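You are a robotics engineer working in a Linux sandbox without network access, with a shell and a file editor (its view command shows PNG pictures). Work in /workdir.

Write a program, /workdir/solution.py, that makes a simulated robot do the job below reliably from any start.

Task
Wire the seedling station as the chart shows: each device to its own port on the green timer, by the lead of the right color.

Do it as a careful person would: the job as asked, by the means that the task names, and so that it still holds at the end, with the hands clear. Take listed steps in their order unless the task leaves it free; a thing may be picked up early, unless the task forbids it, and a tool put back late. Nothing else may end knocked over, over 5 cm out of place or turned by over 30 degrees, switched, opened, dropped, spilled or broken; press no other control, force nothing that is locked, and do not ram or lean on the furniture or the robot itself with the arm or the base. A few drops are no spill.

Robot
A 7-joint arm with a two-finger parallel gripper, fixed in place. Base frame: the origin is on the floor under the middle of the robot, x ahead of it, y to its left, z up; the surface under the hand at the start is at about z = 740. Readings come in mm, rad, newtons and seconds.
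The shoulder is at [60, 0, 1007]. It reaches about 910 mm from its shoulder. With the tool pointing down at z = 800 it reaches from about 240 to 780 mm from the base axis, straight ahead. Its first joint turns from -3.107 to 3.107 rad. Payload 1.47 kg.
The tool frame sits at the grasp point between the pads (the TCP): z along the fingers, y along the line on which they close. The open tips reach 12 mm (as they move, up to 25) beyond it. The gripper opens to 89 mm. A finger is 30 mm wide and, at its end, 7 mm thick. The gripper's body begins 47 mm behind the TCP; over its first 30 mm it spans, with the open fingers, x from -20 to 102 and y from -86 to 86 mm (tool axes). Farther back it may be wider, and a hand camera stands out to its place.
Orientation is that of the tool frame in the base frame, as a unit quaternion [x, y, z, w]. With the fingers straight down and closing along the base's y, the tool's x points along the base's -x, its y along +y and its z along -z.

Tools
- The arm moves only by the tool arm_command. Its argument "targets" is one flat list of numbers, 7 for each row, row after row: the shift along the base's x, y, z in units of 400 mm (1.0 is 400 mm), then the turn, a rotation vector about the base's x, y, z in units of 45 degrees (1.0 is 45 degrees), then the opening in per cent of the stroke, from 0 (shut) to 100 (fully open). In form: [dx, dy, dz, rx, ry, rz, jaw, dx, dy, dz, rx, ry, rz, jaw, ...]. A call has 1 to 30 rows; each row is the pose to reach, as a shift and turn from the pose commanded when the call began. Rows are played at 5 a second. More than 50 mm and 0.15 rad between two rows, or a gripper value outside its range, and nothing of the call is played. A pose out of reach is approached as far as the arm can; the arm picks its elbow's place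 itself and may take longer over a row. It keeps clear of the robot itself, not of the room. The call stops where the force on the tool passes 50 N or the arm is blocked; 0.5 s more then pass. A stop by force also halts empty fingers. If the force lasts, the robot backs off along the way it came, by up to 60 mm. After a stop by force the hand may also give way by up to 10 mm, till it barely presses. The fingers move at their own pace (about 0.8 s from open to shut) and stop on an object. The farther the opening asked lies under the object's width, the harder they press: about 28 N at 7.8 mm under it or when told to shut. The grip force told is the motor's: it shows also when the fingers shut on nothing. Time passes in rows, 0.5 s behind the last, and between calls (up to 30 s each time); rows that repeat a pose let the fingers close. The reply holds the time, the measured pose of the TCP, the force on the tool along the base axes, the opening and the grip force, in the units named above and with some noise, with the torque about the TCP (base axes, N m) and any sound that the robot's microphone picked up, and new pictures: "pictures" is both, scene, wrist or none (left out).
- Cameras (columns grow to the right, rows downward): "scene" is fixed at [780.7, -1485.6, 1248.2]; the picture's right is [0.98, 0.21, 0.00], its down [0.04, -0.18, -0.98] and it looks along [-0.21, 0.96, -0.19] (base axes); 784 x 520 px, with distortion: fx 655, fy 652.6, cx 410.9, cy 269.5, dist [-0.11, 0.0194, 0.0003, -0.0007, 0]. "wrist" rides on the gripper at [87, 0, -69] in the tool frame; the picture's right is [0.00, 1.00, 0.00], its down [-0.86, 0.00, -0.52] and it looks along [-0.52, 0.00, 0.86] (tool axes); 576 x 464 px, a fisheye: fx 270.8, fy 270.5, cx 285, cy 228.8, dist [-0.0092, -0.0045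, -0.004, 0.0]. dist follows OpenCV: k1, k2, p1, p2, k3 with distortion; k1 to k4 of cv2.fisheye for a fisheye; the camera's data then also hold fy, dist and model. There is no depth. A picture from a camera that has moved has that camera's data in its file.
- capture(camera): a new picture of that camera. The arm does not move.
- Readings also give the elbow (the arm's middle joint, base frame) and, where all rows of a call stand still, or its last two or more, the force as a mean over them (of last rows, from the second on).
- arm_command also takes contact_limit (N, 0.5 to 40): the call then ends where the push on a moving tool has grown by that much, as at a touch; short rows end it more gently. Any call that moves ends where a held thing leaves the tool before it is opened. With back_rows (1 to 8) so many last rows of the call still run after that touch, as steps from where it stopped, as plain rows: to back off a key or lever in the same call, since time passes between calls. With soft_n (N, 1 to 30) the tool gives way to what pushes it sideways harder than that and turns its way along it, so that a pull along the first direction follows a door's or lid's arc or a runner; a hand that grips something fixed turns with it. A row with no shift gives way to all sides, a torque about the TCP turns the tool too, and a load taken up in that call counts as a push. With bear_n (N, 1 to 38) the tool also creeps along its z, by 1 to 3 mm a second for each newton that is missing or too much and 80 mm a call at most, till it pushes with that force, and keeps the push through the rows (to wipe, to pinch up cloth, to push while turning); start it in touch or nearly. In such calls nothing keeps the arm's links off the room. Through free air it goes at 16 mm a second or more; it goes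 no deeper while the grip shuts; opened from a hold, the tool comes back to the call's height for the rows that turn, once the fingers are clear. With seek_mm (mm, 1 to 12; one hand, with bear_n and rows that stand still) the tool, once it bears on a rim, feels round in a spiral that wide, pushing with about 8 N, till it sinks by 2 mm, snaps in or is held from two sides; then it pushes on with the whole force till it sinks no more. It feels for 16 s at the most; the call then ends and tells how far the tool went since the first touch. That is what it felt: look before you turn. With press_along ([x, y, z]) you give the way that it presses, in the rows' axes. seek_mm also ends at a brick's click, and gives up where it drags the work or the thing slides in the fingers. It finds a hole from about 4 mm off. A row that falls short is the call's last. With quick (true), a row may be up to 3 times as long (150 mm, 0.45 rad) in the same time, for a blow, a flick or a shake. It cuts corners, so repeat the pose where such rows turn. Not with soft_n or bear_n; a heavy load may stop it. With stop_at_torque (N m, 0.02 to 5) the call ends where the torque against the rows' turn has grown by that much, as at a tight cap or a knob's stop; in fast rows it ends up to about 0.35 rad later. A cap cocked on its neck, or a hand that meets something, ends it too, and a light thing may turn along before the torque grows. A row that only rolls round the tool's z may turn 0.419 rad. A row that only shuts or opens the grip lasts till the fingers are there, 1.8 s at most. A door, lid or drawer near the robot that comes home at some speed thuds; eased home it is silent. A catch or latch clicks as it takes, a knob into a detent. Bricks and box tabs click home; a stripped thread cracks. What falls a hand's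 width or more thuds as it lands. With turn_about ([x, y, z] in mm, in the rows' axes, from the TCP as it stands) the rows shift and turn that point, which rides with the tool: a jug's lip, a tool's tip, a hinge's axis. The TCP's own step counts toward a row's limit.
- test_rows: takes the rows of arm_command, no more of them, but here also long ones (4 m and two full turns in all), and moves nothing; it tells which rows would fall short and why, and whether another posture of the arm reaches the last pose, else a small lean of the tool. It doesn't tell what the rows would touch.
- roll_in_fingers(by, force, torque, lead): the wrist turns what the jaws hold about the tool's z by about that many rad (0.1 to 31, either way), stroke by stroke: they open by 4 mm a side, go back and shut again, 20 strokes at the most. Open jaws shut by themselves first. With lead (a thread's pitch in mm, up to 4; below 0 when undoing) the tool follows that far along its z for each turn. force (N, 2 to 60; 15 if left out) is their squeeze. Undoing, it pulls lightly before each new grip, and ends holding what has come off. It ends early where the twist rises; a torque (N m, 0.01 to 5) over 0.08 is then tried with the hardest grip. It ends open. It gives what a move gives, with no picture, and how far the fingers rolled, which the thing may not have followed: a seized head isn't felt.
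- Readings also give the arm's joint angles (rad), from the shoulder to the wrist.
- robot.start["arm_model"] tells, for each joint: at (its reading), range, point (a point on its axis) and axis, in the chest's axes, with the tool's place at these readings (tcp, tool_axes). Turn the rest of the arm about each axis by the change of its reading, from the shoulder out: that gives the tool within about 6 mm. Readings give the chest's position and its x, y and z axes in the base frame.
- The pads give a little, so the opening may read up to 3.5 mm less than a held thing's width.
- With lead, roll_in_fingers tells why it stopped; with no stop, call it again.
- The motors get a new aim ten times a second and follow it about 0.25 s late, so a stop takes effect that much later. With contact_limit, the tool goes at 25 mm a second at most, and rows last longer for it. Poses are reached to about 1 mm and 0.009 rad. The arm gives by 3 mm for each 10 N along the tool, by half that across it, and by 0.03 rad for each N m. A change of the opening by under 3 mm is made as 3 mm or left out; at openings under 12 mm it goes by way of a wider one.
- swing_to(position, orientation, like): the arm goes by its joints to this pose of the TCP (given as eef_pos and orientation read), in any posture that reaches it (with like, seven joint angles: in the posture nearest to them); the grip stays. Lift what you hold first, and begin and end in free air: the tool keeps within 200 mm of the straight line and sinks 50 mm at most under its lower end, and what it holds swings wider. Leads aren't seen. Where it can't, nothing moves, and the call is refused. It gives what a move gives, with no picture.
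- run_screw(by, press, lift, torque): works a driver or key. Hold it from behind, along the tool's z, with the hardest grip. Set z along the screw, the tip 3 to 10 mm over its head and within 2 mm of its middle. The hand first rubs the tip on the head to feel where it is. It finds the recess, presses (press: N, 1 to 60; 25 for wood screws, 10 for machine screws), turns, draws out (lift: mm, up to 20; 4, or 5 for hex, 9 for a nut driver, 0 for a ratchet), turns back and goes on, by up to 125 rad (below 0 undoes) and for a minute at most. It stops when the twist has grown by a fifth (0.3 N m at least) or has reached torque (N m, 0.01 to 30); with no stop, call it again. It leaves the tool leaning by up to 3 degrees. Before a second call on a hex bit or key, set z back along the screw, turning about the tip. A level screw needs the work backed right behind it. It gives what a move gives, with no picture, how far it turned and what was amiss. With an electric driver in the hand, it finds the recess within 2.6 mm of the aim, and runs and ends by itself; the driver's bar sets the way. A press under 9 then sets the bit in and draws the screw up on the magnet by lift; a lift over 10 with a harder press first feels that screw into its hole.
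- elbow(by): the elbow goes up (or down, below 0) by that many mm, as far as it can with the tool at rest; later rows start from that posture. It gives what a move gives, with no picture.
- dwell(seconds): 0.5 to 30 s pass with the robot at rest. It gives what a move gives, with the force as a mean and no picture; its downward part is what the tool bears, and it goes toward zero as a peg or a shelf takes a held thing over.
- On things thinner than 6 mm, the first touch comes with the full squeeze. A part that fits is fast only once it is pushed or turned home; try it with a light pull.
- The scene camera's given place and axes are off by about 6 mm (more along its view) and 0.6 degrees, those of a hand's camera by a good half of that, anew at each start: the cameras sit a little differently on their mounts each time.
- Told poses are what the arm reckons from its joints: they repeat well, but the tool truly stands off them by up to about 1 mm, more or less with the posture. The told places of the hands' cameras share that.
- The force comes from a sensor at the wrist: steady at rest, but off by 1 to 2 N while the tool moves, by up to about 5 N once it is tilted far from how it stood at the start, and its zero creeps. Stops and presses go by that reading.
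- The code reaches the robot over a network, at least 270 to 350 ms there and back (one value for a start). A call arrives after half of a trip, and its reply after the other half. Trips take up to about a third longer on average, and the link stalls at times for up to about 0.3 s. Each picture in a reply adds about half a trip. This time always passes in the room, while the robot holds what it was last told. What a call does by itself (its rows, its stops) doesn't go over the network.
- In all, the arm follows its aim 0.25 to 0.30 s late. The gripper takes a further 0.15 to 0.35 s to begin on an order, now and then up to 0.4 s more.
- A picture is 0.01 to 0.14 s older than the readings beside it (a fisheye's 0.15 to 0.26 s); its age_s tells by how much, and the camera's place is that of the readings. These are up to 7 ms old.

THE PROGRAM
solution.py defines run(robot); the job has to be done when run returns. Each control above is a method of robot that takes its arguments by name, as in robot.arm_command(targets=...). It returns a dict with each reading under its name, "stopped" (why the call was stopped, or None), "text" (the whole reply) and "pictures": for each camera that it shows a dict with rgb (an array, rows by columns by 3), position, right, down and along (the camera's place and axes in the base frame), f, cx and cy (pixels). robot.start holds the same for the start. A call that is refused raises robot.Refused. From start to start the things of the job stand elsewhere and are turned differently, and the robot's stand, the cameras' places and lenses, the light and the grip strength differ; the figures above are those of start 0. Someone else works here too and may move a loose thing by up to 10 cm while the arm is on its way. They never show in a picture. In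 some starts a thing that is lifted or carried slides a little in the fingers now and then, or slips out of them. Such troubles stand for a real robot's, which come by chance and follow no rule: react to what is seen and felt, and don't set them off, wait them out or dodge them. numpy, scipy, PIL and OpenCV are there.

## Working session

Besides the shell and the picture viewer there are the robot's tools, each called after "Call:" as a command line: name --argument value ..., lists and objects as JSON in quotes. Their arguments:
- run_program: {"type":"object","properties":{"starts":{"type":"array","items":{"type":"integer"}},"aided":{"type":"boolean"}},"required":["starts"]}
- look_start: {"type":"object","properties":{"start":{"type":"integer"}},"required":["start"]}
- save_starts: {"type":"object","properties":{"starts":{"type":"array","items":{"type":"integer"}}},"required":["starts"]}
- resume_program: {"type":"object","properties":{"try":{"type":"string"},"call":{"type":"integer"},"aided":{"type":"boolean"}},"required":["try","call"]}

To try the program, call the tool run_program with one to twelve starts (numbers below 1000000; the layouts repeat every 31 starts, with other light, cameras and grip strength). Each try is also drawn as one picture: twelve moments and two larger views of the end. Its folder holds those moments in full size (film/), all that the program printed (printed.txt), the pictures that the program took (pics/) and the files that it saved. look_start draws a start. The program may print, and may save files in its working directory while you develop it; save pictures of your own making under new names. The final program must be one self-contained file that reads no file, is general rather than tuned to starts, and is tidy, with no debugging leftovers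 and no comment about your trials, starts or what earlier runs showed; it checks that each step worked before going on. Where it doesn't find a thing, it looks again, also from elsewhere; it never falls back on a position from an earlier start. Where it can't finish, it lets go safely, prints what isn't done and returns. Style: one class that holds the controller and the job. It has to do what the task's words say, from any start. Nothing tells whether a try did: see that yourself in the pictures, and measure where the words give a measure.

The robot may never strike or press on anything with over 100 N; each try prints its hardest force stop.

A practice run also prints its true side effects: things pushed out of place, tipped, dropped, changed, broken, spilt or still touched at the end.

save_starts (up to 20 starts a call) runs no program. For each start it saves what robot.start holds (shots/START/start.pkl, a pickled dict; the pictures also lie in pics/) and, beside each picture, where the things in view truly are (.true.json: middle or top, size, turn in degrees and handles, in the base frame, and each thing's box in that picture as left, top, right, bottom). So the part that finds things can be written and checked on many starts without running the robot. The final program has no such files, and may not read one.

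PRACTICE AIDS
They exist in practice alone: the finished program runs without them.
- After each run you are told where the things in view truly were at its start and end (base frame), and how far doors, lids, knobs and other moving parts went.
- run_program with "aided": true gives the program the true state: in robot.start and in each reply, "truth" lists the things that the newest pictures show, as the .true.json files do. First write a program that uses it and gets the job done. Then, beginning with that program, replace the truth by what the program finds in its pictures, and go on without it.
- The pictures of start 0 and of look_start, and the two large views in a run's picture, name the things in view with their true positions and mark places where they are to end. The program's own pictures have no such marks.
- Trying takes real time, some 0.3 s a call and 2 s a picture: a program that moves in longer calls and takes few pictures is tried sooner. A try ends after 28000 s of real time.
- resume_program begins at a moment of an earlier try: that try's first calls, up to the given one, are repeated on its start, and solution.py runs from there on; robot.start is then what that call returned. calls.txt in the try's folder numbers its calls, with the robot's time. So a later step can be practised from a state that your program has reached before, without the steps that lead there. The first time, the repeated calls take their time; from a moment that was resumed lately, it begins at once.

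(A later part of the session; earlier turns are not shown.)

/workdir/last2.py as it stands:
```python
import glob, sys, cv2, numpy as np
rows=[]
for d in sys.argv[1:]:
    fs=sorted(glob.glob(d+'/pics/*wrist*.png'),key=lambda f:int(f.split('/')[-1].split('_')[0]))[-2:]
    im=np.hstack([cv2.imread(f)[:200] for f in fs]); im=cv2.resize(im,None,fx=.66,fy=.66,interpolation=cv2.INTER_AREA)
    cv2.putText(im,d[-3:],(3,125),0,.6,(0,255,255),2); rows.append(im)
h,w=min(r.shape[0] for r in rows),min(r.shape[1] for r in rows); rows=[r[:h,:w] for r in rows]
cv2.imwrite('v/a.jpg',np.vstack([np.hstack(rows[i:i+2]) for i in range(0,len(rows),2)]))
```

View /workdir/v/a.jpg

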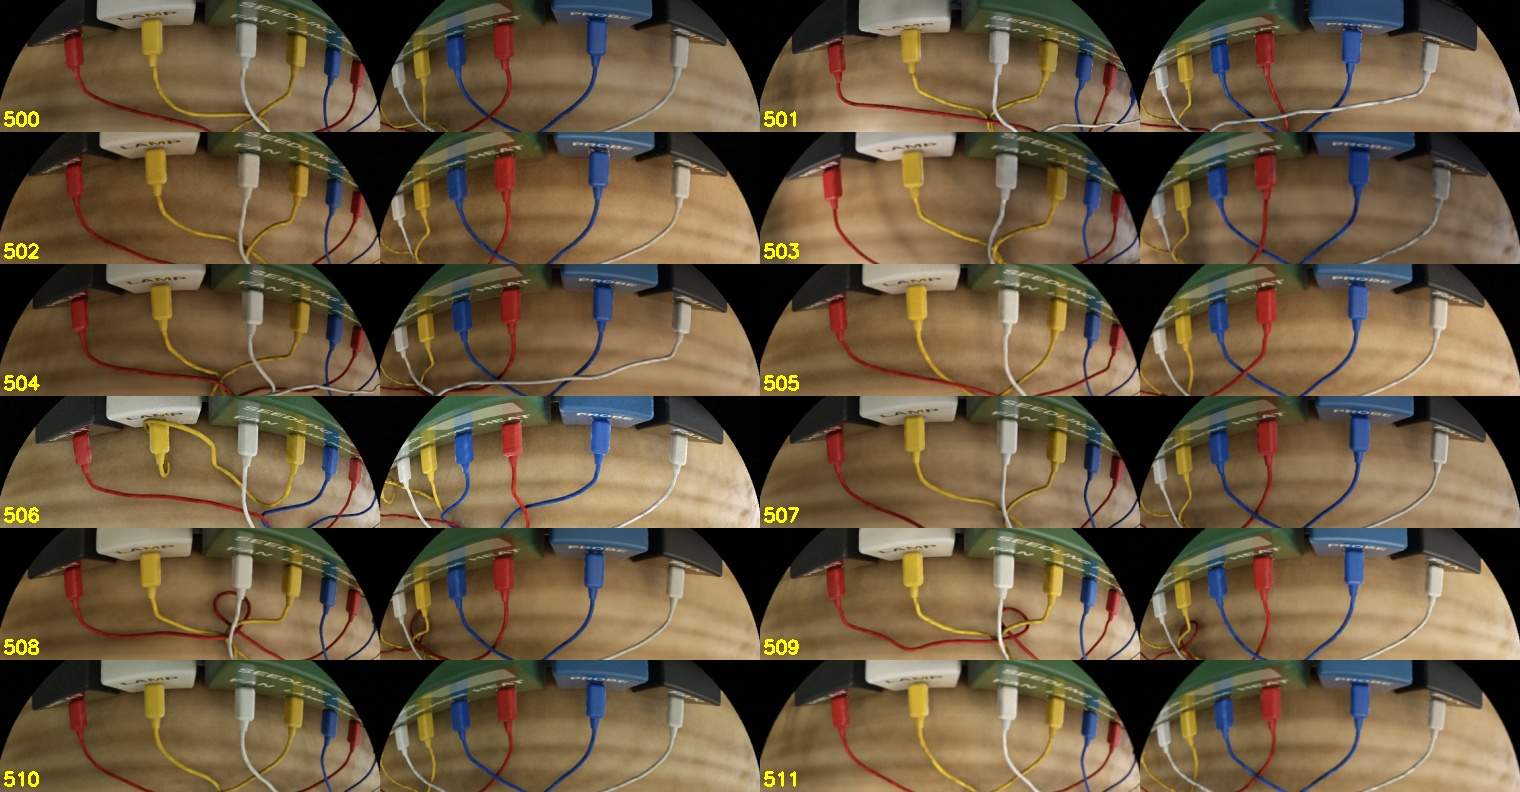

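```bash
cd /workdir && sed -n 1,330p solution.py
```

```text
"""Wires the seedling station: four leads, each from a timer port to its device.

Places are given in the station's frame, in mm: u into the front faces, v to
the left along them, h above the table, from the foot of the timer's front.
A hand pose is (u, v, h, yaw, tilt, roll) of the point that holds a plug's axis.
Yaw is where a held plug points, tilt leans the finger tips that way, and roll
leans them to the left of it (degrees).
"""
from contextlib import suppress
from functools import lru_cache
from itertools import product
from types import SimpleNamespace

import cv2
import numpy as np
from scipy import ndimage
from scipy.optimize import least_squares, minimize
from scipy.sparse.csgraph import dijkstra
from scipy.spatial.distance import cdist
from scipy.spatial.transform import Rotation


class SeedlingWiring:
    # The station: its sockets from left to right, and the wiring on its chart.
    SOCKETS = {"heat mat": 236.5, "grow lamp": 157.5, "timer FAN": 78.0, "timer LAMP": 26.0,
               "timer PROBE": -26.0, "timer HEAT": -78.0, "soil probe": -157.5, "fan": -236.5}
    CHART = {"yellow": ("timer LAMP", "grow lamp"), "red": ("timer HEAT", "heat mat"),
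             "blue": ("timer PROBE", "soil probe"), "white": ("timer FAN", "fan")}
    SOCKET_HEIGHT = 40.0
    TABLE_Z = 740.0
    BENCH = (-195.0, 300.0, -580.0, 590.0)
    # Solids as (u0, u1, v0, v1, h0, h1).
    CHART_ZONE = np.array([(172 + 0.3 * h, 400, -460, 150, h, h + 40) for h in range(0, 280, 40)])
    SOLIDS = np.array([
        (0, 80, -108, 108, 0, 115),       # timer
        (0, 60, 204, 269, 0, 76),         # heat mat controller
        (0, 80, 125, 190, 0, 76),         # lamp base
        (0, 80, -190, -125, 0, 76),       # probe box
        (0, 80, -269, -204, 0, 76),       # fan base
        (33, 70, -291, -182, 100, 162),   # fan ring
        (33, 70, -278, -195, 76, 186),
        (102, 184, -197, -115, 0, 72),    # pot
        (50, 150, -163, -151, 72, 135),   # probe wire
        (48, 110, 150, 165, 76, 190),     # lamp arm
        (100, 330, 150, 165, 160, 340),
        (185, 380, 165, 308, 0, 62),      # seed tray
        (26, 54, 269, 290, 0, 7),         # screw tabs
        (26, 54, -290, -269, 0, 7),
    ], float)

    # A lead. Its plug's body, sleeve and first bit of cord as (back, front, half width, heights).
    CORD_RADIUS = 2.0
    PLUG_WIDTH = 16.0
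    PLUG_SHAPE = ((-15, 15, 8, (0, 4, 8, 12, 16)), (-26, -15, 4, (6, 10)), (-36, -26, 2, (7,)))

    # The robot.
    SHOULDER = np.array([60.0, 0.0, 1007.0])
    GRIP_DEPTH = 20.5    # from the TCP to a held plug's axis
    TIP_DEPTH = 25.0     # from the TCP to the tips, at small openings
    STROKE = 89.0
    TILT = 15.0
    SETBACK = 6.0        # from a plug's middle back to where it is held
    PIN_REACH = 31.5     # from there to the tip of its pin
    HOVER = 60.0         # how far from a grip the hand takes its last look
    DRAG_HEIGHT = 30.0
    LANE = -120.0        # u of the free lane in front of the station
    INNER_LANE = -70.0   # farther from the table's edge, for a plug that has no other one trailing

    def __init__(self, robot):
        self.robot = robot
        self.reply = robot.start
        self.station = np.zeros(3)       # x, y and yaw in the base frame
        self.mount = np.zeros(6)         # correction of the wrist camera's turn and place
        self.jaw = self.STROKE
        self.follow_arm()
        self.seated = {}                 # socket: colour of the plug in it
        self.pinched = {}                # socket: whether a cord seemed to be in its plug's way
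        self.cords = {colour: np.zeros((0, 2)) for colour in self.CHART}    # points where a lead showed
        self.last_seen = {}              # colour: where its loose end was last
        self.plugs = []                  # the loose plugs of the lead in work
        self.failures = []               # grips on it that came to nothing, each with a weight
        self.drags = 0                   # how often it has been moved

    # ------------------------------------------------------------------ frames

    @staticmethod
    def heading(yaw):
        return np.array([np.cos(np.radians(yaw)), np.sin(np.radians(yaw))])

    @staticmethod
    def direction(way):
        return np.degrees(np.arctan2(way[..., 1], way[..., 0]))

    @staticmethod
    def wrap(angle):
        return (angle + 180.0) % 360.0 - 180.0

    @staticmethod
    def tool_turn(pose):
        return Rotation.from_euler("ZXY", [pose[3], pose[5], 180.0 - pose[4]], degrees=True)

    @staticmethod
    def shifted(pose, du=0.0, dv=0.0, dh=0.0):
        return pose + np.array([du, dv, dh, 0, 0, 0])

    def backed(self, pose, distance):
        """The pose, drawn back along the fingers."""
        return self.shifted(pose, *self.tool_turn(pose).apply([0, 0, -distance]))

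    def station_frame(self, station=None):
        x, y, yaw = self.station if station is None else station
        return np.array([x, y, self.TABLE_Z]), Rotation.from_euler("z", yaw, degrees=True)

    def to_base(self, pose):
        """The TCP's place and turn in the base frame for a hand pose."""
        origin, frame = self.station_frame()
        turn = frame * self.tool_turn(pose)
        return origin + frame.apply(pose[:3]) - turn.apply([0, 0, self.GRIP_DEPTH]), turn

    def to_pose(self, place, turn):
        origin, frame = self.station_frame()
        yaw, roll, pitch = (frame.inv() * turn).as_euler("ZXY", degrees=True)
        near = self.aim_yaw - self.station[2]
        point = frame.inv().apply(place + turn.apply([0, 0, self.GRIP_DEPTH]) - origin)
        return np.r_[point, near + self.wrap(yaw - near), self.wrap(180.0 - pitch), roll]

    def aim(self):
        return self.to_pose(self.aim_place, self.aim_turn)

    def measured(self):
        return self.to_pose(np.array(self.reply["eef_pos"]),
                            Rotation.from_quat(self.reply["orientation"]))

    def follow_arm(self):
        """Takes the measured pose as the aim, with the whole turns that the last joint has made."""
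        self.aim_place = np.array(self.reply["eef_pos"], float)
        self.aim_turn = Rotation.from_quat(self.reply["orientation"])
        yaw = self.aim_turn.as_euler("ZXY", degrees=True)[0]
        near = self.direction(self.aim_place - self.SHOULDER) + 180 - np.degrees(self.reply["joint angles"][6])
        self.aim_yaw = near + self.wrap(yaw - near)

    def wrench(self):
        """The force on the tool and the torque about the TCP (N mm), along the station's axes."""
        force = self.reply.get("mean force", self.reply["force"])
        return self.station_frame()[1].inv().apply([force, 1000 * np.array(self.reply["torque"])])

    def shoulder(self):
        (x, y), (cos, sin) = self.SHOULDER[:2] - self.station[:2], self.heading(self.station[2])
        return np.array([cos * x + sin * y, cos * y - sin * x, self.SHOULDER[2] - self.TABLE_Z])

    def bearing(self, point):
        """The direction in which a point lies from the shoulder."""
        return self.direction(np.asarray(point[:2]) - self.shoulder()[:2])

    def wrist(self, pose):
        """The way from the shoulder to the wrist, and how far the arm stretches for it."""
        along = self.tool_turn(pose).apply([0, 0, 1])
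        span = pose[:3] - (247 + self.GRIP_DEPTH) * along - self.shoulder()
        axial = span @ along
        return span, np.hypot(np.linalg.norm(span - axial * along) - 76, axial)

    def stop_yaw(self, pose):
        """The yaw at which the hand points along the forearm. The last joint's stops lie there and a turn on."""
        span, stretch = self.wrist(pose)
        level, stretch = np.hypot(*span[:2]), np.clip(stretch, 100, 648)
        bend = 13 + np.degrees(np.arccos((351 ** 2 - 298 ** 2 + stretch ** 2) / (702 * stretch)))
        cos, sin = self.heading(np.degrees(np.arctan2(span[2], level - 60)) - bend)
        forearm = self.tool_turn(pose).inv().apply(np.r_[cos * span[:2] / level, sin])
        bearing = self.bearing(pose)
        return bearing + self.wrap(pose[3] - self.direction(-forearm) - bearing)

    def wound(self, pose, slack=9.0):
        """The pose with the whole turns of yaw that the last joint allows, nearest to the present.

        The elbow makes up for a little slack beyond the stops.
        """
        stop, now = self.stop_yaw(pose), self.aim()[3]
        offset = self.wrap(pose[3] - stop)
        yaws = [stop + turn for turn in (offset, offset + 360) if -slack <= turn <= 360 + slack]
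        return np.r_[pose[:3], min(yaws, key=lambda yaw: abs(yaw - now)), pose[4:]]

    def within_stops(self, pose, margin):
        stop = self.stop_yaw(pose)
        return np.r_[pose[:3], np.clip(pose[3], stop + margin, stop + 360 - margin), pose[4:]]

    def in_reach(self, pose, slack=0.0):
        return 155 - slack < self.wrist(pose)[1] < 630 + slack

    def pulled_in(self, pose):
        """The pose, brought toward the shoulder or away from it till the arm reaches it."""
        pose = np.array(pose, float)
        outward = self.heading(self.bearing(pose))
        for _ in range(100):
            if self.in_reach(pose, -10):
                break
            pose[:2] += outward * (5 if self.wrist(pose)[1] < 400 else -5)
        return pose

    # ------------------------------------------------------------------ room for the hand

    def hand_solids(self, jaw):
        """The hand's body and fingers as boxes in the tool frame, at an opening in mm."""
        half = jaw / 2
        tip = self.TIP_DEPTH - 13 * max(0.0, (jaw - 20) / 69) ** 2
        body = [(-38, 38, -52, 52, -160, -70), (-46, 46, -46, 46, -250, -160),
                (30, 103, -20, 20, -110, -47), (-66, -38, -22, 22, -140, -92)]
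        fingers = [(-16, 16, *sorted((side * half, side * (half + reach))), top, bottom)
                   for side in (-1, 1)
                   for reach, top, bottom in ((7, tip - 20, tip), (14, tip - 48, tip - 16),
                                              (26, tip - 75, tip - 42), (45, -100, tip - 62))]
        return np.array(body, float), np.array(fingers, float)

    @lru_cache(maxsize=None)
    def hand_points(self, jaw):
        """Points on the hand's surface, from the grip point, in the tool's axes."""
        points = []
        for box in np.vstack(self.hand_solids(jaw)).reshape(-1, 3, 2):
            ticks = [np.linspace(low, high, 2 + int((high - low) // 28)) for low, high in box]
            block = self.grid(*ticks).reshape(-1, 3)
            points.append(block[((block == box[:, 0]) | (block == box[:, 1])).any(1)])
        return np.vstack(points) - [0, 0, self.GRIP_DEPTH]

    def solids(self):
        """The station's solids and the plugs that are in it."""
        plugs = [(-42, 0, self.SOCKETS[name] - 9, self.SOCKETS[name] + 9, 31, 49) for name in self.seated]
        return np.vstack([self.SOLIDS, *plugs])

    @staticmethod
    def distance_to(boxes, points):
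        squares = 0.0
        for axis in range(3):
            x = points[:, axis, None]
            squares += np.maximum(np.maximum(boxes[:, 2 * axis] - x, x - boxes[:, 2 * axis + 1]), 0) ** 2
        return np.sqrt(squares.min(1))

    def clearance(self, pose, jaw):
        """How far the hand stays from the station and its chart."""
        points = self.hand_points(round(jaw)) @ self.tool_turn(pose).as_matrix().T + pose[:3]
        return self.distance_to(np.vstack([self.solids(), self.CHART_ZONE]), points).min()

    def room_along(self, poses, jaw):
        """The least clearance on a way; below 0 if a part of it is out of reach."""
        room = np.inf
        for start, goal in zip(poses, poses[1:]):
            change = goal - start
            count = 2 + int(max(np.linalg.norm(change[:3]) / 15, np.linalg.norm(change[3:]) / 8))
            for pose in np.linspace(start, goal, count)[1:]:
                room = min(room, self.clearance(pose, jaw) if self.in_reach(pose, 6) else -1)
                if room <= 0:
                    return room
        return room

    # ------------------------------------------------------------------ motion

    def move(self, *poses, jaw=None, step=45.0, rest=0, picture=False, **options):
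        """Goes through the poses in straight lines; tells whether it got to the last."""
        self.jaw = self.jaw if jaw is None else jaw
        path, last = [], self.aim()
        for pose in poses:
            change = pose - last
            turn = np.radians(abs(change[3:]).sum())
            count = int(np.ceil(max((np.linalg.norm(change[:3]) + 25 * turn) / step, turn / 0.135)))
            path += [last + change * (i + 1) / count for i in range(count)]
            last = pose
        path += [last] * max(rest, 2 * picture, not path)
        for first in range(0, len(path), 30):
            if picture and first + 30 >= len(path):
                options["pictures"] = "wrist"
            if not self.play(path[first:first + 30], **options):
                return False
        return True

    def play(self, path, pressing=False, **options):
        """Sends one call. The next one starts from the measured pose, unless a push is kept up."""
        goals = [self.to_base(pose) for pose in path]
        rows = [np.r_[(place - self.aim_place) / 400,
                      (turn * self.aim_turn.inv()).as_rotvec() / (np.pi / 4),
                      np.clip(100 * self.jaw / self.STROKE, 0, 100)] for place, turn in goals]
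        self.reply = self.robot.arm_command(targets=np.ravel(rows).tolist(), **options)
        arrived = not self.reply["stopped"] and "out of reach" not in self.reply["text"]
        self.follow_arm()
        if arrived and pressing:
            self.aim_place, self.aim_turn = goals[-1]
        return arrived

    def in_lane(self, pose, lane=None):
        """The nearest pose in a lane along the station that keeps the arm off the mast on the robot's left."""
        u, shoulder = lane or min(pose[0], self.LANE), self.shoulder()
        v = shoulder[1] + (u - shoulder[0]) * np.tan(np.radians(min(85 - self.station[2], 80)))
        return np.r_[u, min(pose[1], v), pose[2:5], 0]

    def routes(self, start, goal, heights, lane):
        """Ways from pose to pose that go up, along a lane or else straight over, and down; the shorter first."""
        for height in heights:
            up, over = (self.pulled_in(self.backed(p, max(0.0, height - p[2]))) for p in (start, goal))
            if not lane:
                yield [up, over, goal]
            for wide in (0, 40, 80):
                out, back = (self.pulled_in(self.shifted(p, dv=np.sign(p[1]) * wide * (p[0] > -30)))
                             for p in (up, over))
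                leave, enter = (self.in_lane(np.r_[p[:2], height, p[3:]], lane) for p in (out, back))
                along = [self.within_stops(self.pulled_in(pose), 15) for pose in np.linspace(leave, enter, 5)]
                yield [up, out, *along, back, over, goal]

    def route(self, goal, heights, lane=None):
        """The first way to a pose on which the hand is free, else the one with the most room: (room, way)."""
        start, best = self.aim(), (-np.inf, None)
        jaw = max(self.jaw, self.reply["opening"])
        enough = max(3.0, min(15.0, self.clearance(start, jaw), self.clearance(goal, jaw)) - 3)
        for way in self.routes(start, goal, heights, lane):
            room = self.room_along([start, *way], jaw)
            if room >= enough:
                return room, way
            if room >= best[0]:
                best = (room, way)
        return best

    def travel(self, goal, jaw=None, **options):
        """Takes the empty hand to a pose, feeling its way where that is tight.

        The hand narrows before it goes, and opens when it is there.
        """
        jaw = self.jaw if jaw is None else jaw
        self.jaw = min(self.jaw, jaw)
        goal = self.wound(np.array(goal, float))
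        change = goal - self.aim()
        near = np.hypot(*change[:2]) < 70 and abs(change[3]) < 60
        room, way = self.route(goal, (50, 110, 170, 230)[not near:])
        care = {"contact_limit": 6} if room < 5 else {}
        if jaw > self.jaw:
```

Call:
run_program --starts '[512,513,514,515,516,517,518,519,520,521,522,523]'

```text
start 512: the program ran to its end; ended at 1442 s after 503 calls; force stops 0; side effects: none; picture: runs/037_start512/film.png
truly, at the start (base frame, mm): red lead middle [611.0, 234.0, 820.0]; red plug middle [687.0, 269.0, 748.0], turned -72.0 degrees; red plug middle [702.0, 224.0, 748.0], turned -72.0 degrees; yellow lead middle [164.0, 568.0, 743.0]; blue lead middle [726.0, 178.0, 743.0]; blue plug middle [834.0, 214.0, 748.0], turned -84.0 degrees; blue plug middle [839.0, 166.0, 748.0], turned -84.0 degrees; white lead middle [60.0, 697.0, 742.0]
truly, at the end (base frame, mm): red lead middle [322.0, 358.0, 776.0]; red plug middle [439.0, 301.0, 780.0], turned 135.0 degrees; red plug middle [217.0, 524.0, 780.0], turned 82.0 degrees; yellow lead middle [300.0, 396.0, 757.0]; yellow plug middle [273.0, 466.0, 780.0], turned -44.0 degrees; yellow plug middle [366.0, 375.0, 780.0], turned -45.0 degrees; blue lead middle [382.0, 226.0, 759.0]; blue plug middle [495.0, 245.0, 779.0], turned -46.0 degrees; blue plug middle [403.0, 338.0, 780.0], turned -45.0 degrees; white lead middle [367.0, 227.0, 759.0]; white plug middle [552.0, 189.0, 780.0], turned -45.0 degrees; white plug middle [329.0, 411.0, 780.0], turned -44.0 degrees

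start 513: the program ran to its end; ended at 1054 s after 369 calls; force stops 0; side effects: none; picture: runs/037_start513/film.png
truly, at the start (base frame, mm): red lead middle [423.0, -445.0, 742.0]; red plug middle [573.0, -403.0, 748.0], turned -93.0 degrees; red plug middle [571.0, -451.0, 748.0], turned -93.0 degrees; yellow lead middle [475.0, 181.0, 744.0]; yellow plug middle [576.0, 223.0, 748.0], turned -71.0 degrees; yellow plug middle [592.0, 177.0, 748.0], turned -71.0 degrees; blue lead middle [323.0, -530.0, 743.0]; blue plug middle [431.0, -568.0, 748.0], turned -121.0 degrees; blue plug middle [406.0, -609.0, 748.0], turned -121.0 degrees; white lead middle [343.0, 277.0, 742.0]; white plug middle [472.0, 359.0, 748.0], turned -67.0 degrees; white plug middle [492.0, 315.0, 748.0], turned -67.0 degrees
truly, at the end (base frame, mm): red lead middle [326.0, -46.0, 758.0]; red plug middle [423.0, -198.0, 780.0], turned -91.0 degrees; red plug middle [423.0, 117.0, 780.0], turned -90.0 degrees; yellow lead middle [337.0, -19.0, 762.0]; yellow plug middle [424.0, 37.0, 780.0], turned -90.0 degrees; yellow plug middle [424.0, -94.0, 780.0], turned 90.0 degrees; blue lead middle [331.0, -213.0, 760.0]; blue plug middle [424.0, -277.0, 780.0], turned -90.0 degrees; blue plug middle [424.0, -146.0, 780.0], turned -90.0 degrees; white lead middle [320.0, -198.0, 762.0]; white plug middle [424.0, -357.0, 780.0], turned -90.0 degrees; white plug middle [424.0, -42.0, 780.0], turned -90.0 degrees

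start 514: the program ran to its end; ended at 1397 s after 492 calls; force stops 0; side effects: none; picture: runs/037_start514/film.png
truly, at the start (base frame, mm): red lead middle [592.0, 102.0, 743.0]; red plug middle [670.0, 238.0, 748.0], turned -49.0 degrees; red plug middle [702.0, 202.0, 748.0], turned -49.0 degrees; yellow lead middle [50.0, 565.0, 743.0]; yellow plug middle [150.0, 621.0, 748.0], turned -73.0 degrees; yellow plug middle [164.0, 575.0, 748.0], turned -73.0 degrees; blue lead middle [637.0, 41.0, 743.0]; blue plug middle [716.0, 125.0, 748.0], turned -56.0 degrees; blue plug middle [743.0, 85.0, 748.0], turned -56.0 degrees; white lead middle [-2.0, 739.0, 742.0]; white plug middle [142.0, 793.0, 748.0], turned -78.0 degrees; white plug middle [151.0, 746.0, 748.0], turned -78.0 degrees
truly, at the end (base frame, mm): red lead middle [265.0, 343.0, 763.0]; red plug middle [216.0, 523.0, 779.0], turned -53.0 degrees; red plug middle [438.0, 301.0, 779.0], turned -47.0 degrees; yellow lead middle [254.0, 354.0, 758.0]; yellow plug middle [366.0, 375.0, 780.0], turned -45.0 degrees; yellow plug middle [273.0, 467.0, 779.0], turned -44.0 degrees; blue lead middle [383.0, 224.0, 761.0]; blue plug middle [495.0, 245.0, 780.0], turned -45.0 degrees; blue plug middle [402.0, 337.0, 780.0], turned -44.0 degrees; white lead middle [366.0, 225.0, 759.0]; white plug middle [552.0, 188.0, 779.0], turned -45.0 degrees; white plug middle [329.0, 411.0, 780.0], turned -44.0 degrees

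start 515: the program ran to its end; ended at 1021 s after 380 calls; force stops 0; side effects: none; picture: runs/037_start515/film.png
truly, at the start (base frame, mm): red lead middle [769.0, 168.0, 744.0]; red plug middle [817.0, 313.0, 748.0], turned -58.0 degrees; red plug middle [842.0, 272.0, 748.0], turned -58.0 degrees; yellow lead middle [192.0, 554.0, 744.0]; yellow plug middle [296.0, 598.0, 748.0], turned -79.0 degrees; yellow plug middle [307.0, 556.0, 748.0], turned -83.0 degrees; blue lead middle [763.0, 40.0, 743.0]; blue plug middle [857.0, 105.0, 748.0], turned -68.0 degrees; blue plug middle [875.0, 61.0, 748.0], turned -68.0 degrees; white lead middle [177.0, 627.0, 742.0]; white plug middle [294.0, 727.0, 748.0], turned -58.0 degrees; white plug middle [318.0, 686.0, 748.0], turned -61.0 degrees
truly, at the end (base frame, mm): red lead middle [423.0, 348.0, 765.0]; red plug middle [358.0, 524.0, 780.0], turned -45.0 degrees; red plug middle [581.0, 301.0, 780.0], turned -46.0 degrees; yellow lead middle [395.0, 354.0, 758.0]; yellow plug middle [507.0, 375.0, 780.0], turned -45.0 degrees; yellow plug middle [415.0, 467.0, 779.0], turned -44.0 degrees; blue lead middle [525.0, 226.0, 760.0]; blue plug middle [637.0, 245.0, 780.0], turned -45.0 degrees; blue plug middle [544.0, 338.0, 780.0], turned -45.0 degrees; white lead middle [496.0, 233.0, 758.0]; white plug middle [693.0, 188.0, 779.0], turned -45.0 degrees; white plug middle [470.0, 411.0, 780.0], turned -45.0 degrees

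start 516: the program ran to its end; ended at 1136 s after 391 calls; force stops 0; side effects: none; picture: runs/037_start516/film.png
truly, at the start (base frame, mm): red lead middle [436.0, -395.0, 742.0]; red plug middle [571.0, -319.0, 748.0], turned -76.0 degrees; red plug middle [582.0, -366.0, 748.0], turned -76.0 degrees; yellow lead middle [484.0, 298.0, 744.0]; yellow plug middle [599.0, 277.0, 748.0], turned -119.0 degrees; yellow plug middle [575.0, 235.0, 748.0], turned -120.0 degrees; blue lead middle [381.0, -486.0, 743.0]; blue plug middle [495.0, -491.0, 748.0], turned -105.0 degrees; blue plug middle [483.0, -538.0, 748.0], turned -105.0 degrees; white lead middle [331.0, 334.0, 742.0]; white plug middle [474.0, 389.0, 748.0], turned -78.0 degrees; white plug middle [484.0, 342.0, 748.0], turned -78.0 degrees
truly, at the end (base frame, mm): red lead middle [326.0, 15.0, 763.0]; red plug middle [423.0, 166.0, 780.0], turned 93.0 degrees; red plug middle [423.0, -148.0, 780.0], turned -91.0 degrees; yellow lead middle [330.0, 23.0, 759.0]; yellow plug middle [424.0, -44.0, 780.0], turned -91.0 degrees; yellow plug middle [423.0, 87.0, 779.0], turned -89.0 degrees; blue lead middle [328.0, -160.0, 761.0]; blue plug middle [423.0, -227.0, 780.0], turned -91.0 degrees; blue plug middle [423.0, -96.0, 780.0], turned -90.0 degrees; white lead middle [319.0, -150.0, 760.0]; white plug middle [422.0, -307.0, 780.0], turned -90.0 degrees; white plug middle [423.0, 8.0, 779.0], turned -90.0 degrees

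start 517: the program ran to its end; ended at 895 s after 337 calls; force stops 0; side effects: none; picture: runs/037_start517/film.png
truly, at the start (base frame, mm): red lead middle [612.0, 119.0, 742.0]; red plug middle [711.0, 237.0, 748.0], turned -49.0 degrees; red plug middle [742.0, 201.0, 748.0], turned -49.0 degrees; yellow lead middle [115.0, 563.0, 743.0]; yellow plug middle [160.0, 669.0, 748.0], turned -35.0 degrees; yellow plug middle [199.0, 641.0, 748.0], turned -35.0 degrees; blue lead middle [813.0, 138.0, 743.0]; blue plug middle [826.0, 252.0, 748.0], turned -19.0 degrees; blue plug middle [872.0, 236.0, 748.0], turned -19.0 degrees; white lead middle [90.0, 651.0, 742.0]; white plug middle [145.0, 786.0, 748.0], turned -18.0 degrees; white plug middle [191.0, 771.0, 748.0], turned -18.0 degrees
truly, at the end (base frame, mm): red lead middle [285.0, 355.0, 764.0]; red plug middle [217.0, 524.0, 780.0], turned -45.0 degrees; red plug middle [439.0, 301.0, 780.0], turned -45.0 degrees; yellow lead middle [278.0, 352.0, 763.0]; yellow plug middle [273.0, 467.0, 780.0], turned -43.0 degrees; yellow plug middle [366.0, 375.0, 780.0], turned -45.0 degrees; blue lead middle [382.0, 225.0, 761.0]; blue plug middle [495.0, 245.0, 779.0], turned -46.0 degrees; blue plug middle [402.0, 337.0, 780.0], turned -45.0 degrees; white lead middle [354.0, 234.0, 759.0]; white plug middle [552.0, 189.0, 780.0], turned -45.0 degrees; white plug middle [329.0, 411.0, 780.0], turned -44.0 degrees

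start 518: the program ran to its end; ended at 1108 s after 408 calls; force stops 0; side effects: none; picture: runs/037_start518/film.png
truly, at the start (base frame, mm): red lead middle [460.0, -238.0, 743.0]; red plug middle [573.0, -143.0, 748.0], turned -100.0 degrees; red plug middle [565.0, -190.0, 748.0], turned -100.0 degrees; yellow lead middle [463.0, 379.0, 744.0]; yellow plug middle [559.0, 426.0, 748.0], turned -64.0 degrees; yellow plug middle [580.0, 383.0, 748.0], turned -64.0 degrees; blue lead middle [353.0, -336.0, 743.0]; blue plug middle [466.0, -318.0, 748.0], turned -93.0 degrees; blue plug middle [464.0, -366.0, 748.0], turned -93.0 degrees; white lead middle [511.0, 589.0, 742.0]; white plug middle [653.0, 530.0, 748.0], turned -122.0 degrees; white plug middle [628.0, 489.0, 748.0], turned -122.0 degrees; wiring chart middle [768.0, -110.0, 873.0], turned -107.0 degrees
truly, at the end (base frame, mm): red lead middle [341.0, 143.0, 758.0]; red plug middle [424.0, 2.0, 780.0], turned -91.0 degrees; red plug middle [424.0, 317.0, 780.0], turned -90.0 degrees; yellow lead middle [407.0, 191.0, 768.0]; yellow plug middle [423.0, 237.0, 780.0], turned -89.0 degrees; yellow plug middle [424.0, 106.0, 780.0], turned -90.0 degrees; blue lead middle [329.0, -11.0, 759.0]; blue plug middle [424.0, -77.0, 780.0], turned -91.0 degrees; blue plug middle [423.0, 54.0, 780.0], turned -90.0 degrees; white lead middle [320.0, 1.0, 759.0]; white plug middle [424.0, -157.0, 780.0], turned -90.0 degrees; white plug middle [422.0, 158.0, 780.0], turned -89.0 degrees

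start 519: the program ran to its end; ended at 877 s after 337 calls; force stops 0; side effects: none; picture: runs/037_start519/film.png
truly, at the start (base frame, mm): red lead middle [550.0, 162.0, 743.0]; red plug middle [580.0, 309.0, 748.0], turned -44.0 degrees; red plug middle [615.0, 276.0, 748.0], turned -44.0 degrees; yellow lead middle [85.0, 623.0, 743.0]; yellow plug middle [169.0, 701.0, 748.0], turned -59.0 degrees; yellow plug middle [193.0, 660.0, 748.0], turned -59.0 degrees; blue lead middle [630.0, 92.0, 743.0]; blue plug middle [734.0, 139.0, 748.0], turned -78.0 degrees; blue plug middle [744.0, 92.0, 748.0], turned -78.0 degrees; white lead middle [15.0, 670.0, 742.0]; white plug middle [119.0, 784.0, 748.0], turned -51.0 degrees; white plug middle [149.0, 746.0, 748.0], turned -51.0 degrees
truly, at the end (base frame, mm): red lead middle [211.0, 349.0, 764.0]; red plug middle [146.0, 524.0, 780.0], turned -44.0 degrees; red plug middle [369.0, 301.0, 780.0], turned -46.0 degrees; yellow lead middle [182.0, 355.0, 757.0]; yellow plug middle [295.0, 375.0, 779.0], turned -45.0 degrees; yellow plug middle [203.0, 467.0, 780.0], turned -44.0 degrees; blue lead middle [312.0, 224.0, 759.0]; blue plug middle [425.0, 245.0, 780.0], turned -45.0 degrees; blue plug middle [331.0, 337.0, 779.0], turned -45.0 degrees; white lead middle [281.0, 240.0, 759.0]; white plug middle [480.0, 188.0, 780.0], turned -45.0 degrees; white plug middle [258.0, 411.0, 780.0], turned -45.0 degrees

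start 520: the program ran to its end; ended at 877 s after 338 calls; force stops 0; side effects: none; picture: runs/037_start520/film.png
truly, at the start (base frame, mm): red lead middle [457.0, -238.0, 742.0]; red plug middle [611.0, -241.0, 748.0], turned -100.0 degrees; red plug middle [603.0, -288.0, 748.0], turned -100.0 degrees; yellow lead middle [496.0, 395.0, 742.0]; yellow plug middle [600.0, 420.0, 748.0], turned -75.0 degrees; yellow plug middle [612.0, 374.0, 748.0], turned -75.0 degrees; blue lead middle [564.0, -356.0, 743.0]; blue plug middle [678.0, -351.0, 748.0], turned -100.0 degrees; blue plug middle [670.0, -399.0, 748.0], turned -100.0 degrees; white lead middle [470.0, 586.0, 742.0]; white plug middle [611.0, 525.0, 748.0], turned -122.0 degrees; white plug middle [585.0, 485.0, 748.0], turned -122.0 degrees
truly, at the end (base frame, mm): red lead middle [401.0, 150.0, 764.0]; red plug middle [474.0, 317.0, 780.0], turned -89.0 degrees; red plug middle [474.0, 2.0, 780.0], turned -90.0 degrees; yellow lead middle [396.0, 158.0, 761.0]; yellow plug middle [473.0, 236.0, 779.0], turned -87.0 degrees; yellow plug middle [473.0, 106.0, 779.0], turned -91.0 degrees; blue lead middle [380.0, -10.0, 761.0]; blue plug middle [473.0, -77.0, 780.0], turned -91.0 degrees; blue plug middle [474.0, 54.0, 780.0], turned -90.0 degrees; white lead middle [368.0, 21.0, 759.0]; white plug middle [474.0, -157.0, 780.0], turned -90.0 degrees; white plug middle [474.0, 158.0, 780.0], turned -90.0 degrees

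start 521: the program ran to its end; ended at 898 s after 345 calls; force stops 0; side effects: none; picture: runs/037_start521/film.png
truly, at the start (base frame, mm): red lead middle [583.0, 104.0, 743.0]; red plug middle [628.0, 250.0, 748.0], turned -50.0 degrees; red plug middle [659.0, 213.0, 748.0], turned -50.0 degrees; yellow lead middle [41.0, 445.0, 742.0]; yellow plug middle [95.0, 545.0, 748.0], turned -41.0 degrees; yellow plug middle [132.0, 514.0, 748.0], turned -41.0 degrees; blue lead middle [591.0, -84.0, 742.0]; blue plug middle [638.0, 21.0, 748.0], turned -37.0 degrees; blue plug middle [676.0, -8.0, 748.0], turned -37.0 degrees; white lead middle [44.0, 729.0, 742.0]; white plug middle [184.0, 792.0, 748.0], turned -75.0 degrees; white plug middle [196.0, 745.0, 748.0], turned -75.0 degrees
truly, at the end (base frame, mm): red lead middle [244.0, 312.0, 765.0]; red plug middle [182.0, 488.0, 780.0], turned -45.0 degrees; red plug middle [404.0, 266.0, 780.0], turned -45.0 degrees; yellow lead middle [218.0, 319.0, 760.0]; yellow plug middle [331.0, 339.0, 780.0], turned -45.0 degrees; yellow plug middle [238.0, 432.0, 780.0], turned -45.0 degrees; blue lead middle [346.0, 189.0, 760.0]; blue plug middle [459.0, 209.0, 780.0], turned -46.0 degrees; blue plug middle [367.0, 301.0, 780.0], turned -45.0 degrees; white lead middle [330.0, 192.0, 760.0]; white plug middle [517.0, 153.0, 780.0], turned -45.0 degrees; white plug middle [293.0, 375.0, 780.0], turned -44.0 degrees; wiring chart middle [614.0, 470.0, 873.0], turned -44.0 degrees

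start 522: the program ran to its end; ended at 931 s after 349 calls; force stops 0; side effects: none; picture: runs/037_start522/film.png
truly, at the start (base frame, mm): red lead middle [618.0, 117.0, 742.0]; red plug middle [674.0, 249.0, 748.0], turned -15.0 degrees; red plug middle [721.0, 236.0, 748.0], turned -15.0 degrees; yellow lead middle [149.0, 609.0, 744.0]; yellow plug middle [184.0, 707.0, 748.0], turned -14.0 degrees; yellow plug middle [230.0, 695.0, 748.0], turned -14.0 degrees; blue lead middle [641.0, 17.0, 743.0]; blue plug middle [685.0, 122.0, 748.0], turned -35.0 degrees; blue plug middle [724.0, 95.0, 748.0], turned -35.0 degrees; white lead middle [-134.0, 617.0, 742.0]; white plug middle [-23.0, 724.0, 748.0], turned -55.0 degrees; white plug middle [4.0, 684.0, 748.0], turned -55.0 degrees
truly, at the end (base frame, mm): red lead middle [189.0, 341.0, 755.0]; red plug middle [369.0, 301.0, 780.0], turned -45.0 degrees; red plug middle [146.0, 524.0, 780.0], turned -45.0 degrees; yellow lead middle [226.0, 400.0, 755.0]; yellow plug middle [203.0, 467.0, 780.0], turned -44.0 degrees; yellow plug middle [295.0, 374.0, 780.0], turned -45.0 degrees; blue lead middle [312.0, 224.0, 759.0]; blue plug middle [425.0, 245.0, 780.0], turned -45.0 degrees; blue plug middle [332.0, 338.0, 780.0], turned -45.0 degrees; white lead middle [296.0, 227.0, 759.0]; white plug middle [481.0, 188.0, 780.0], turned -45.0 degrees; white plug middle [258.0, 411.0, 780.0], turned -44.0 degrees

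start 523: the program ran to its end; ended at 922 s after 355 calls; force stops 0; side effects: none; picture: runs/037_start523/film.png
truly, at the start (base frame, mm): red lead middle [639.0, 78.0, 742.0]; red plug middle [728.0, 206.0, 748.0], turned -52.0 degrees; red plug middle [758.0, 169.0, 748.0], turned -52.0 degrees; yellow lead middle [223.0, 607.0, 743.0]; yellow plug middle [313.0, 677.0, 748.0], turned -64.0 degrees; yellow plug middle [334.0, 634.0, 748.0], turned -64.0 degrees; blue lead middle [793.0, -42.0, 743.0]; blue plug middle [790.0, 72.0, 748.0], turned -11.0 degrees; blue plug middle [838.0, 63.0, 748.0], turned -11.0 degrees; white lead middle [86.0, 597.0, 742.0]; white plug middle [152.0, 736.0, 748.0], turned -34.0 degrees; white plug middle [191.0, 709.0, 748.0], turned -34.0 degrees; wiring chart middle [744.0, 498.0, 873.0], turned -66.0 degrees
truly, at the end (base frame, mm): red lead middle [310.0, 312.0, 762.0]; red plug middle [252.0, 488.0, 780.0], turned -44.0 degrees; red plug middle [475.0, 266.0, 780.0], turned -45.0 degrees; yellow lead middle [289.0, 322.0, 758.0]; yellow plug middle [401.0, 339.0, 780.0], turned -45.0 degrees; yellow plug middle [309.0, 432.0, 780.0], turned -45.0 degrees; blue lead middle [416.0, 190.0, 760.0]; blue plug middle [530.0, 210.0, 780.0], turned -46.0 degrees; blue plug middle [438.0, 302.0, 780.0], turned -45.0 degrees; white lead middle [386.0, 206.0, 759.0]; white plug middle [587.0, 153.0, 780.0], turned -45.0 degrees; white plug middle [365.0, 376.0, 780.0], turned -45.0 degrees
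```

```bash
cd /workdir && python last2.py runs/037* && for d in runs/036* runs/037*; do echo "$d: $(tr '\n' '|' < $d/printed.txt | cut -c1-300)"; done
```

```text
runs/036_start500: 
runs/036_start501: 
runs/036_start502: 
runs/036_start503: 
runs/036_start504: 
runs/036_start505: 
runs/036_start506: 
runs/036_start507: 
runs/036_start508: 
runs/036_start509: 
runs/036_start510: 
runs/036_start511: 
runs/037_start512: 
runs/037_start513: 
runs/037_start514: 
runs/037_start515: 
runs/037_start516: 
runs/037_start517: 
runs/037_start518: 
runs/037_start519: 
runs/037_start520: 
runs/037_start521: 
runs/037_start522: 
runs/037_start523: 
```

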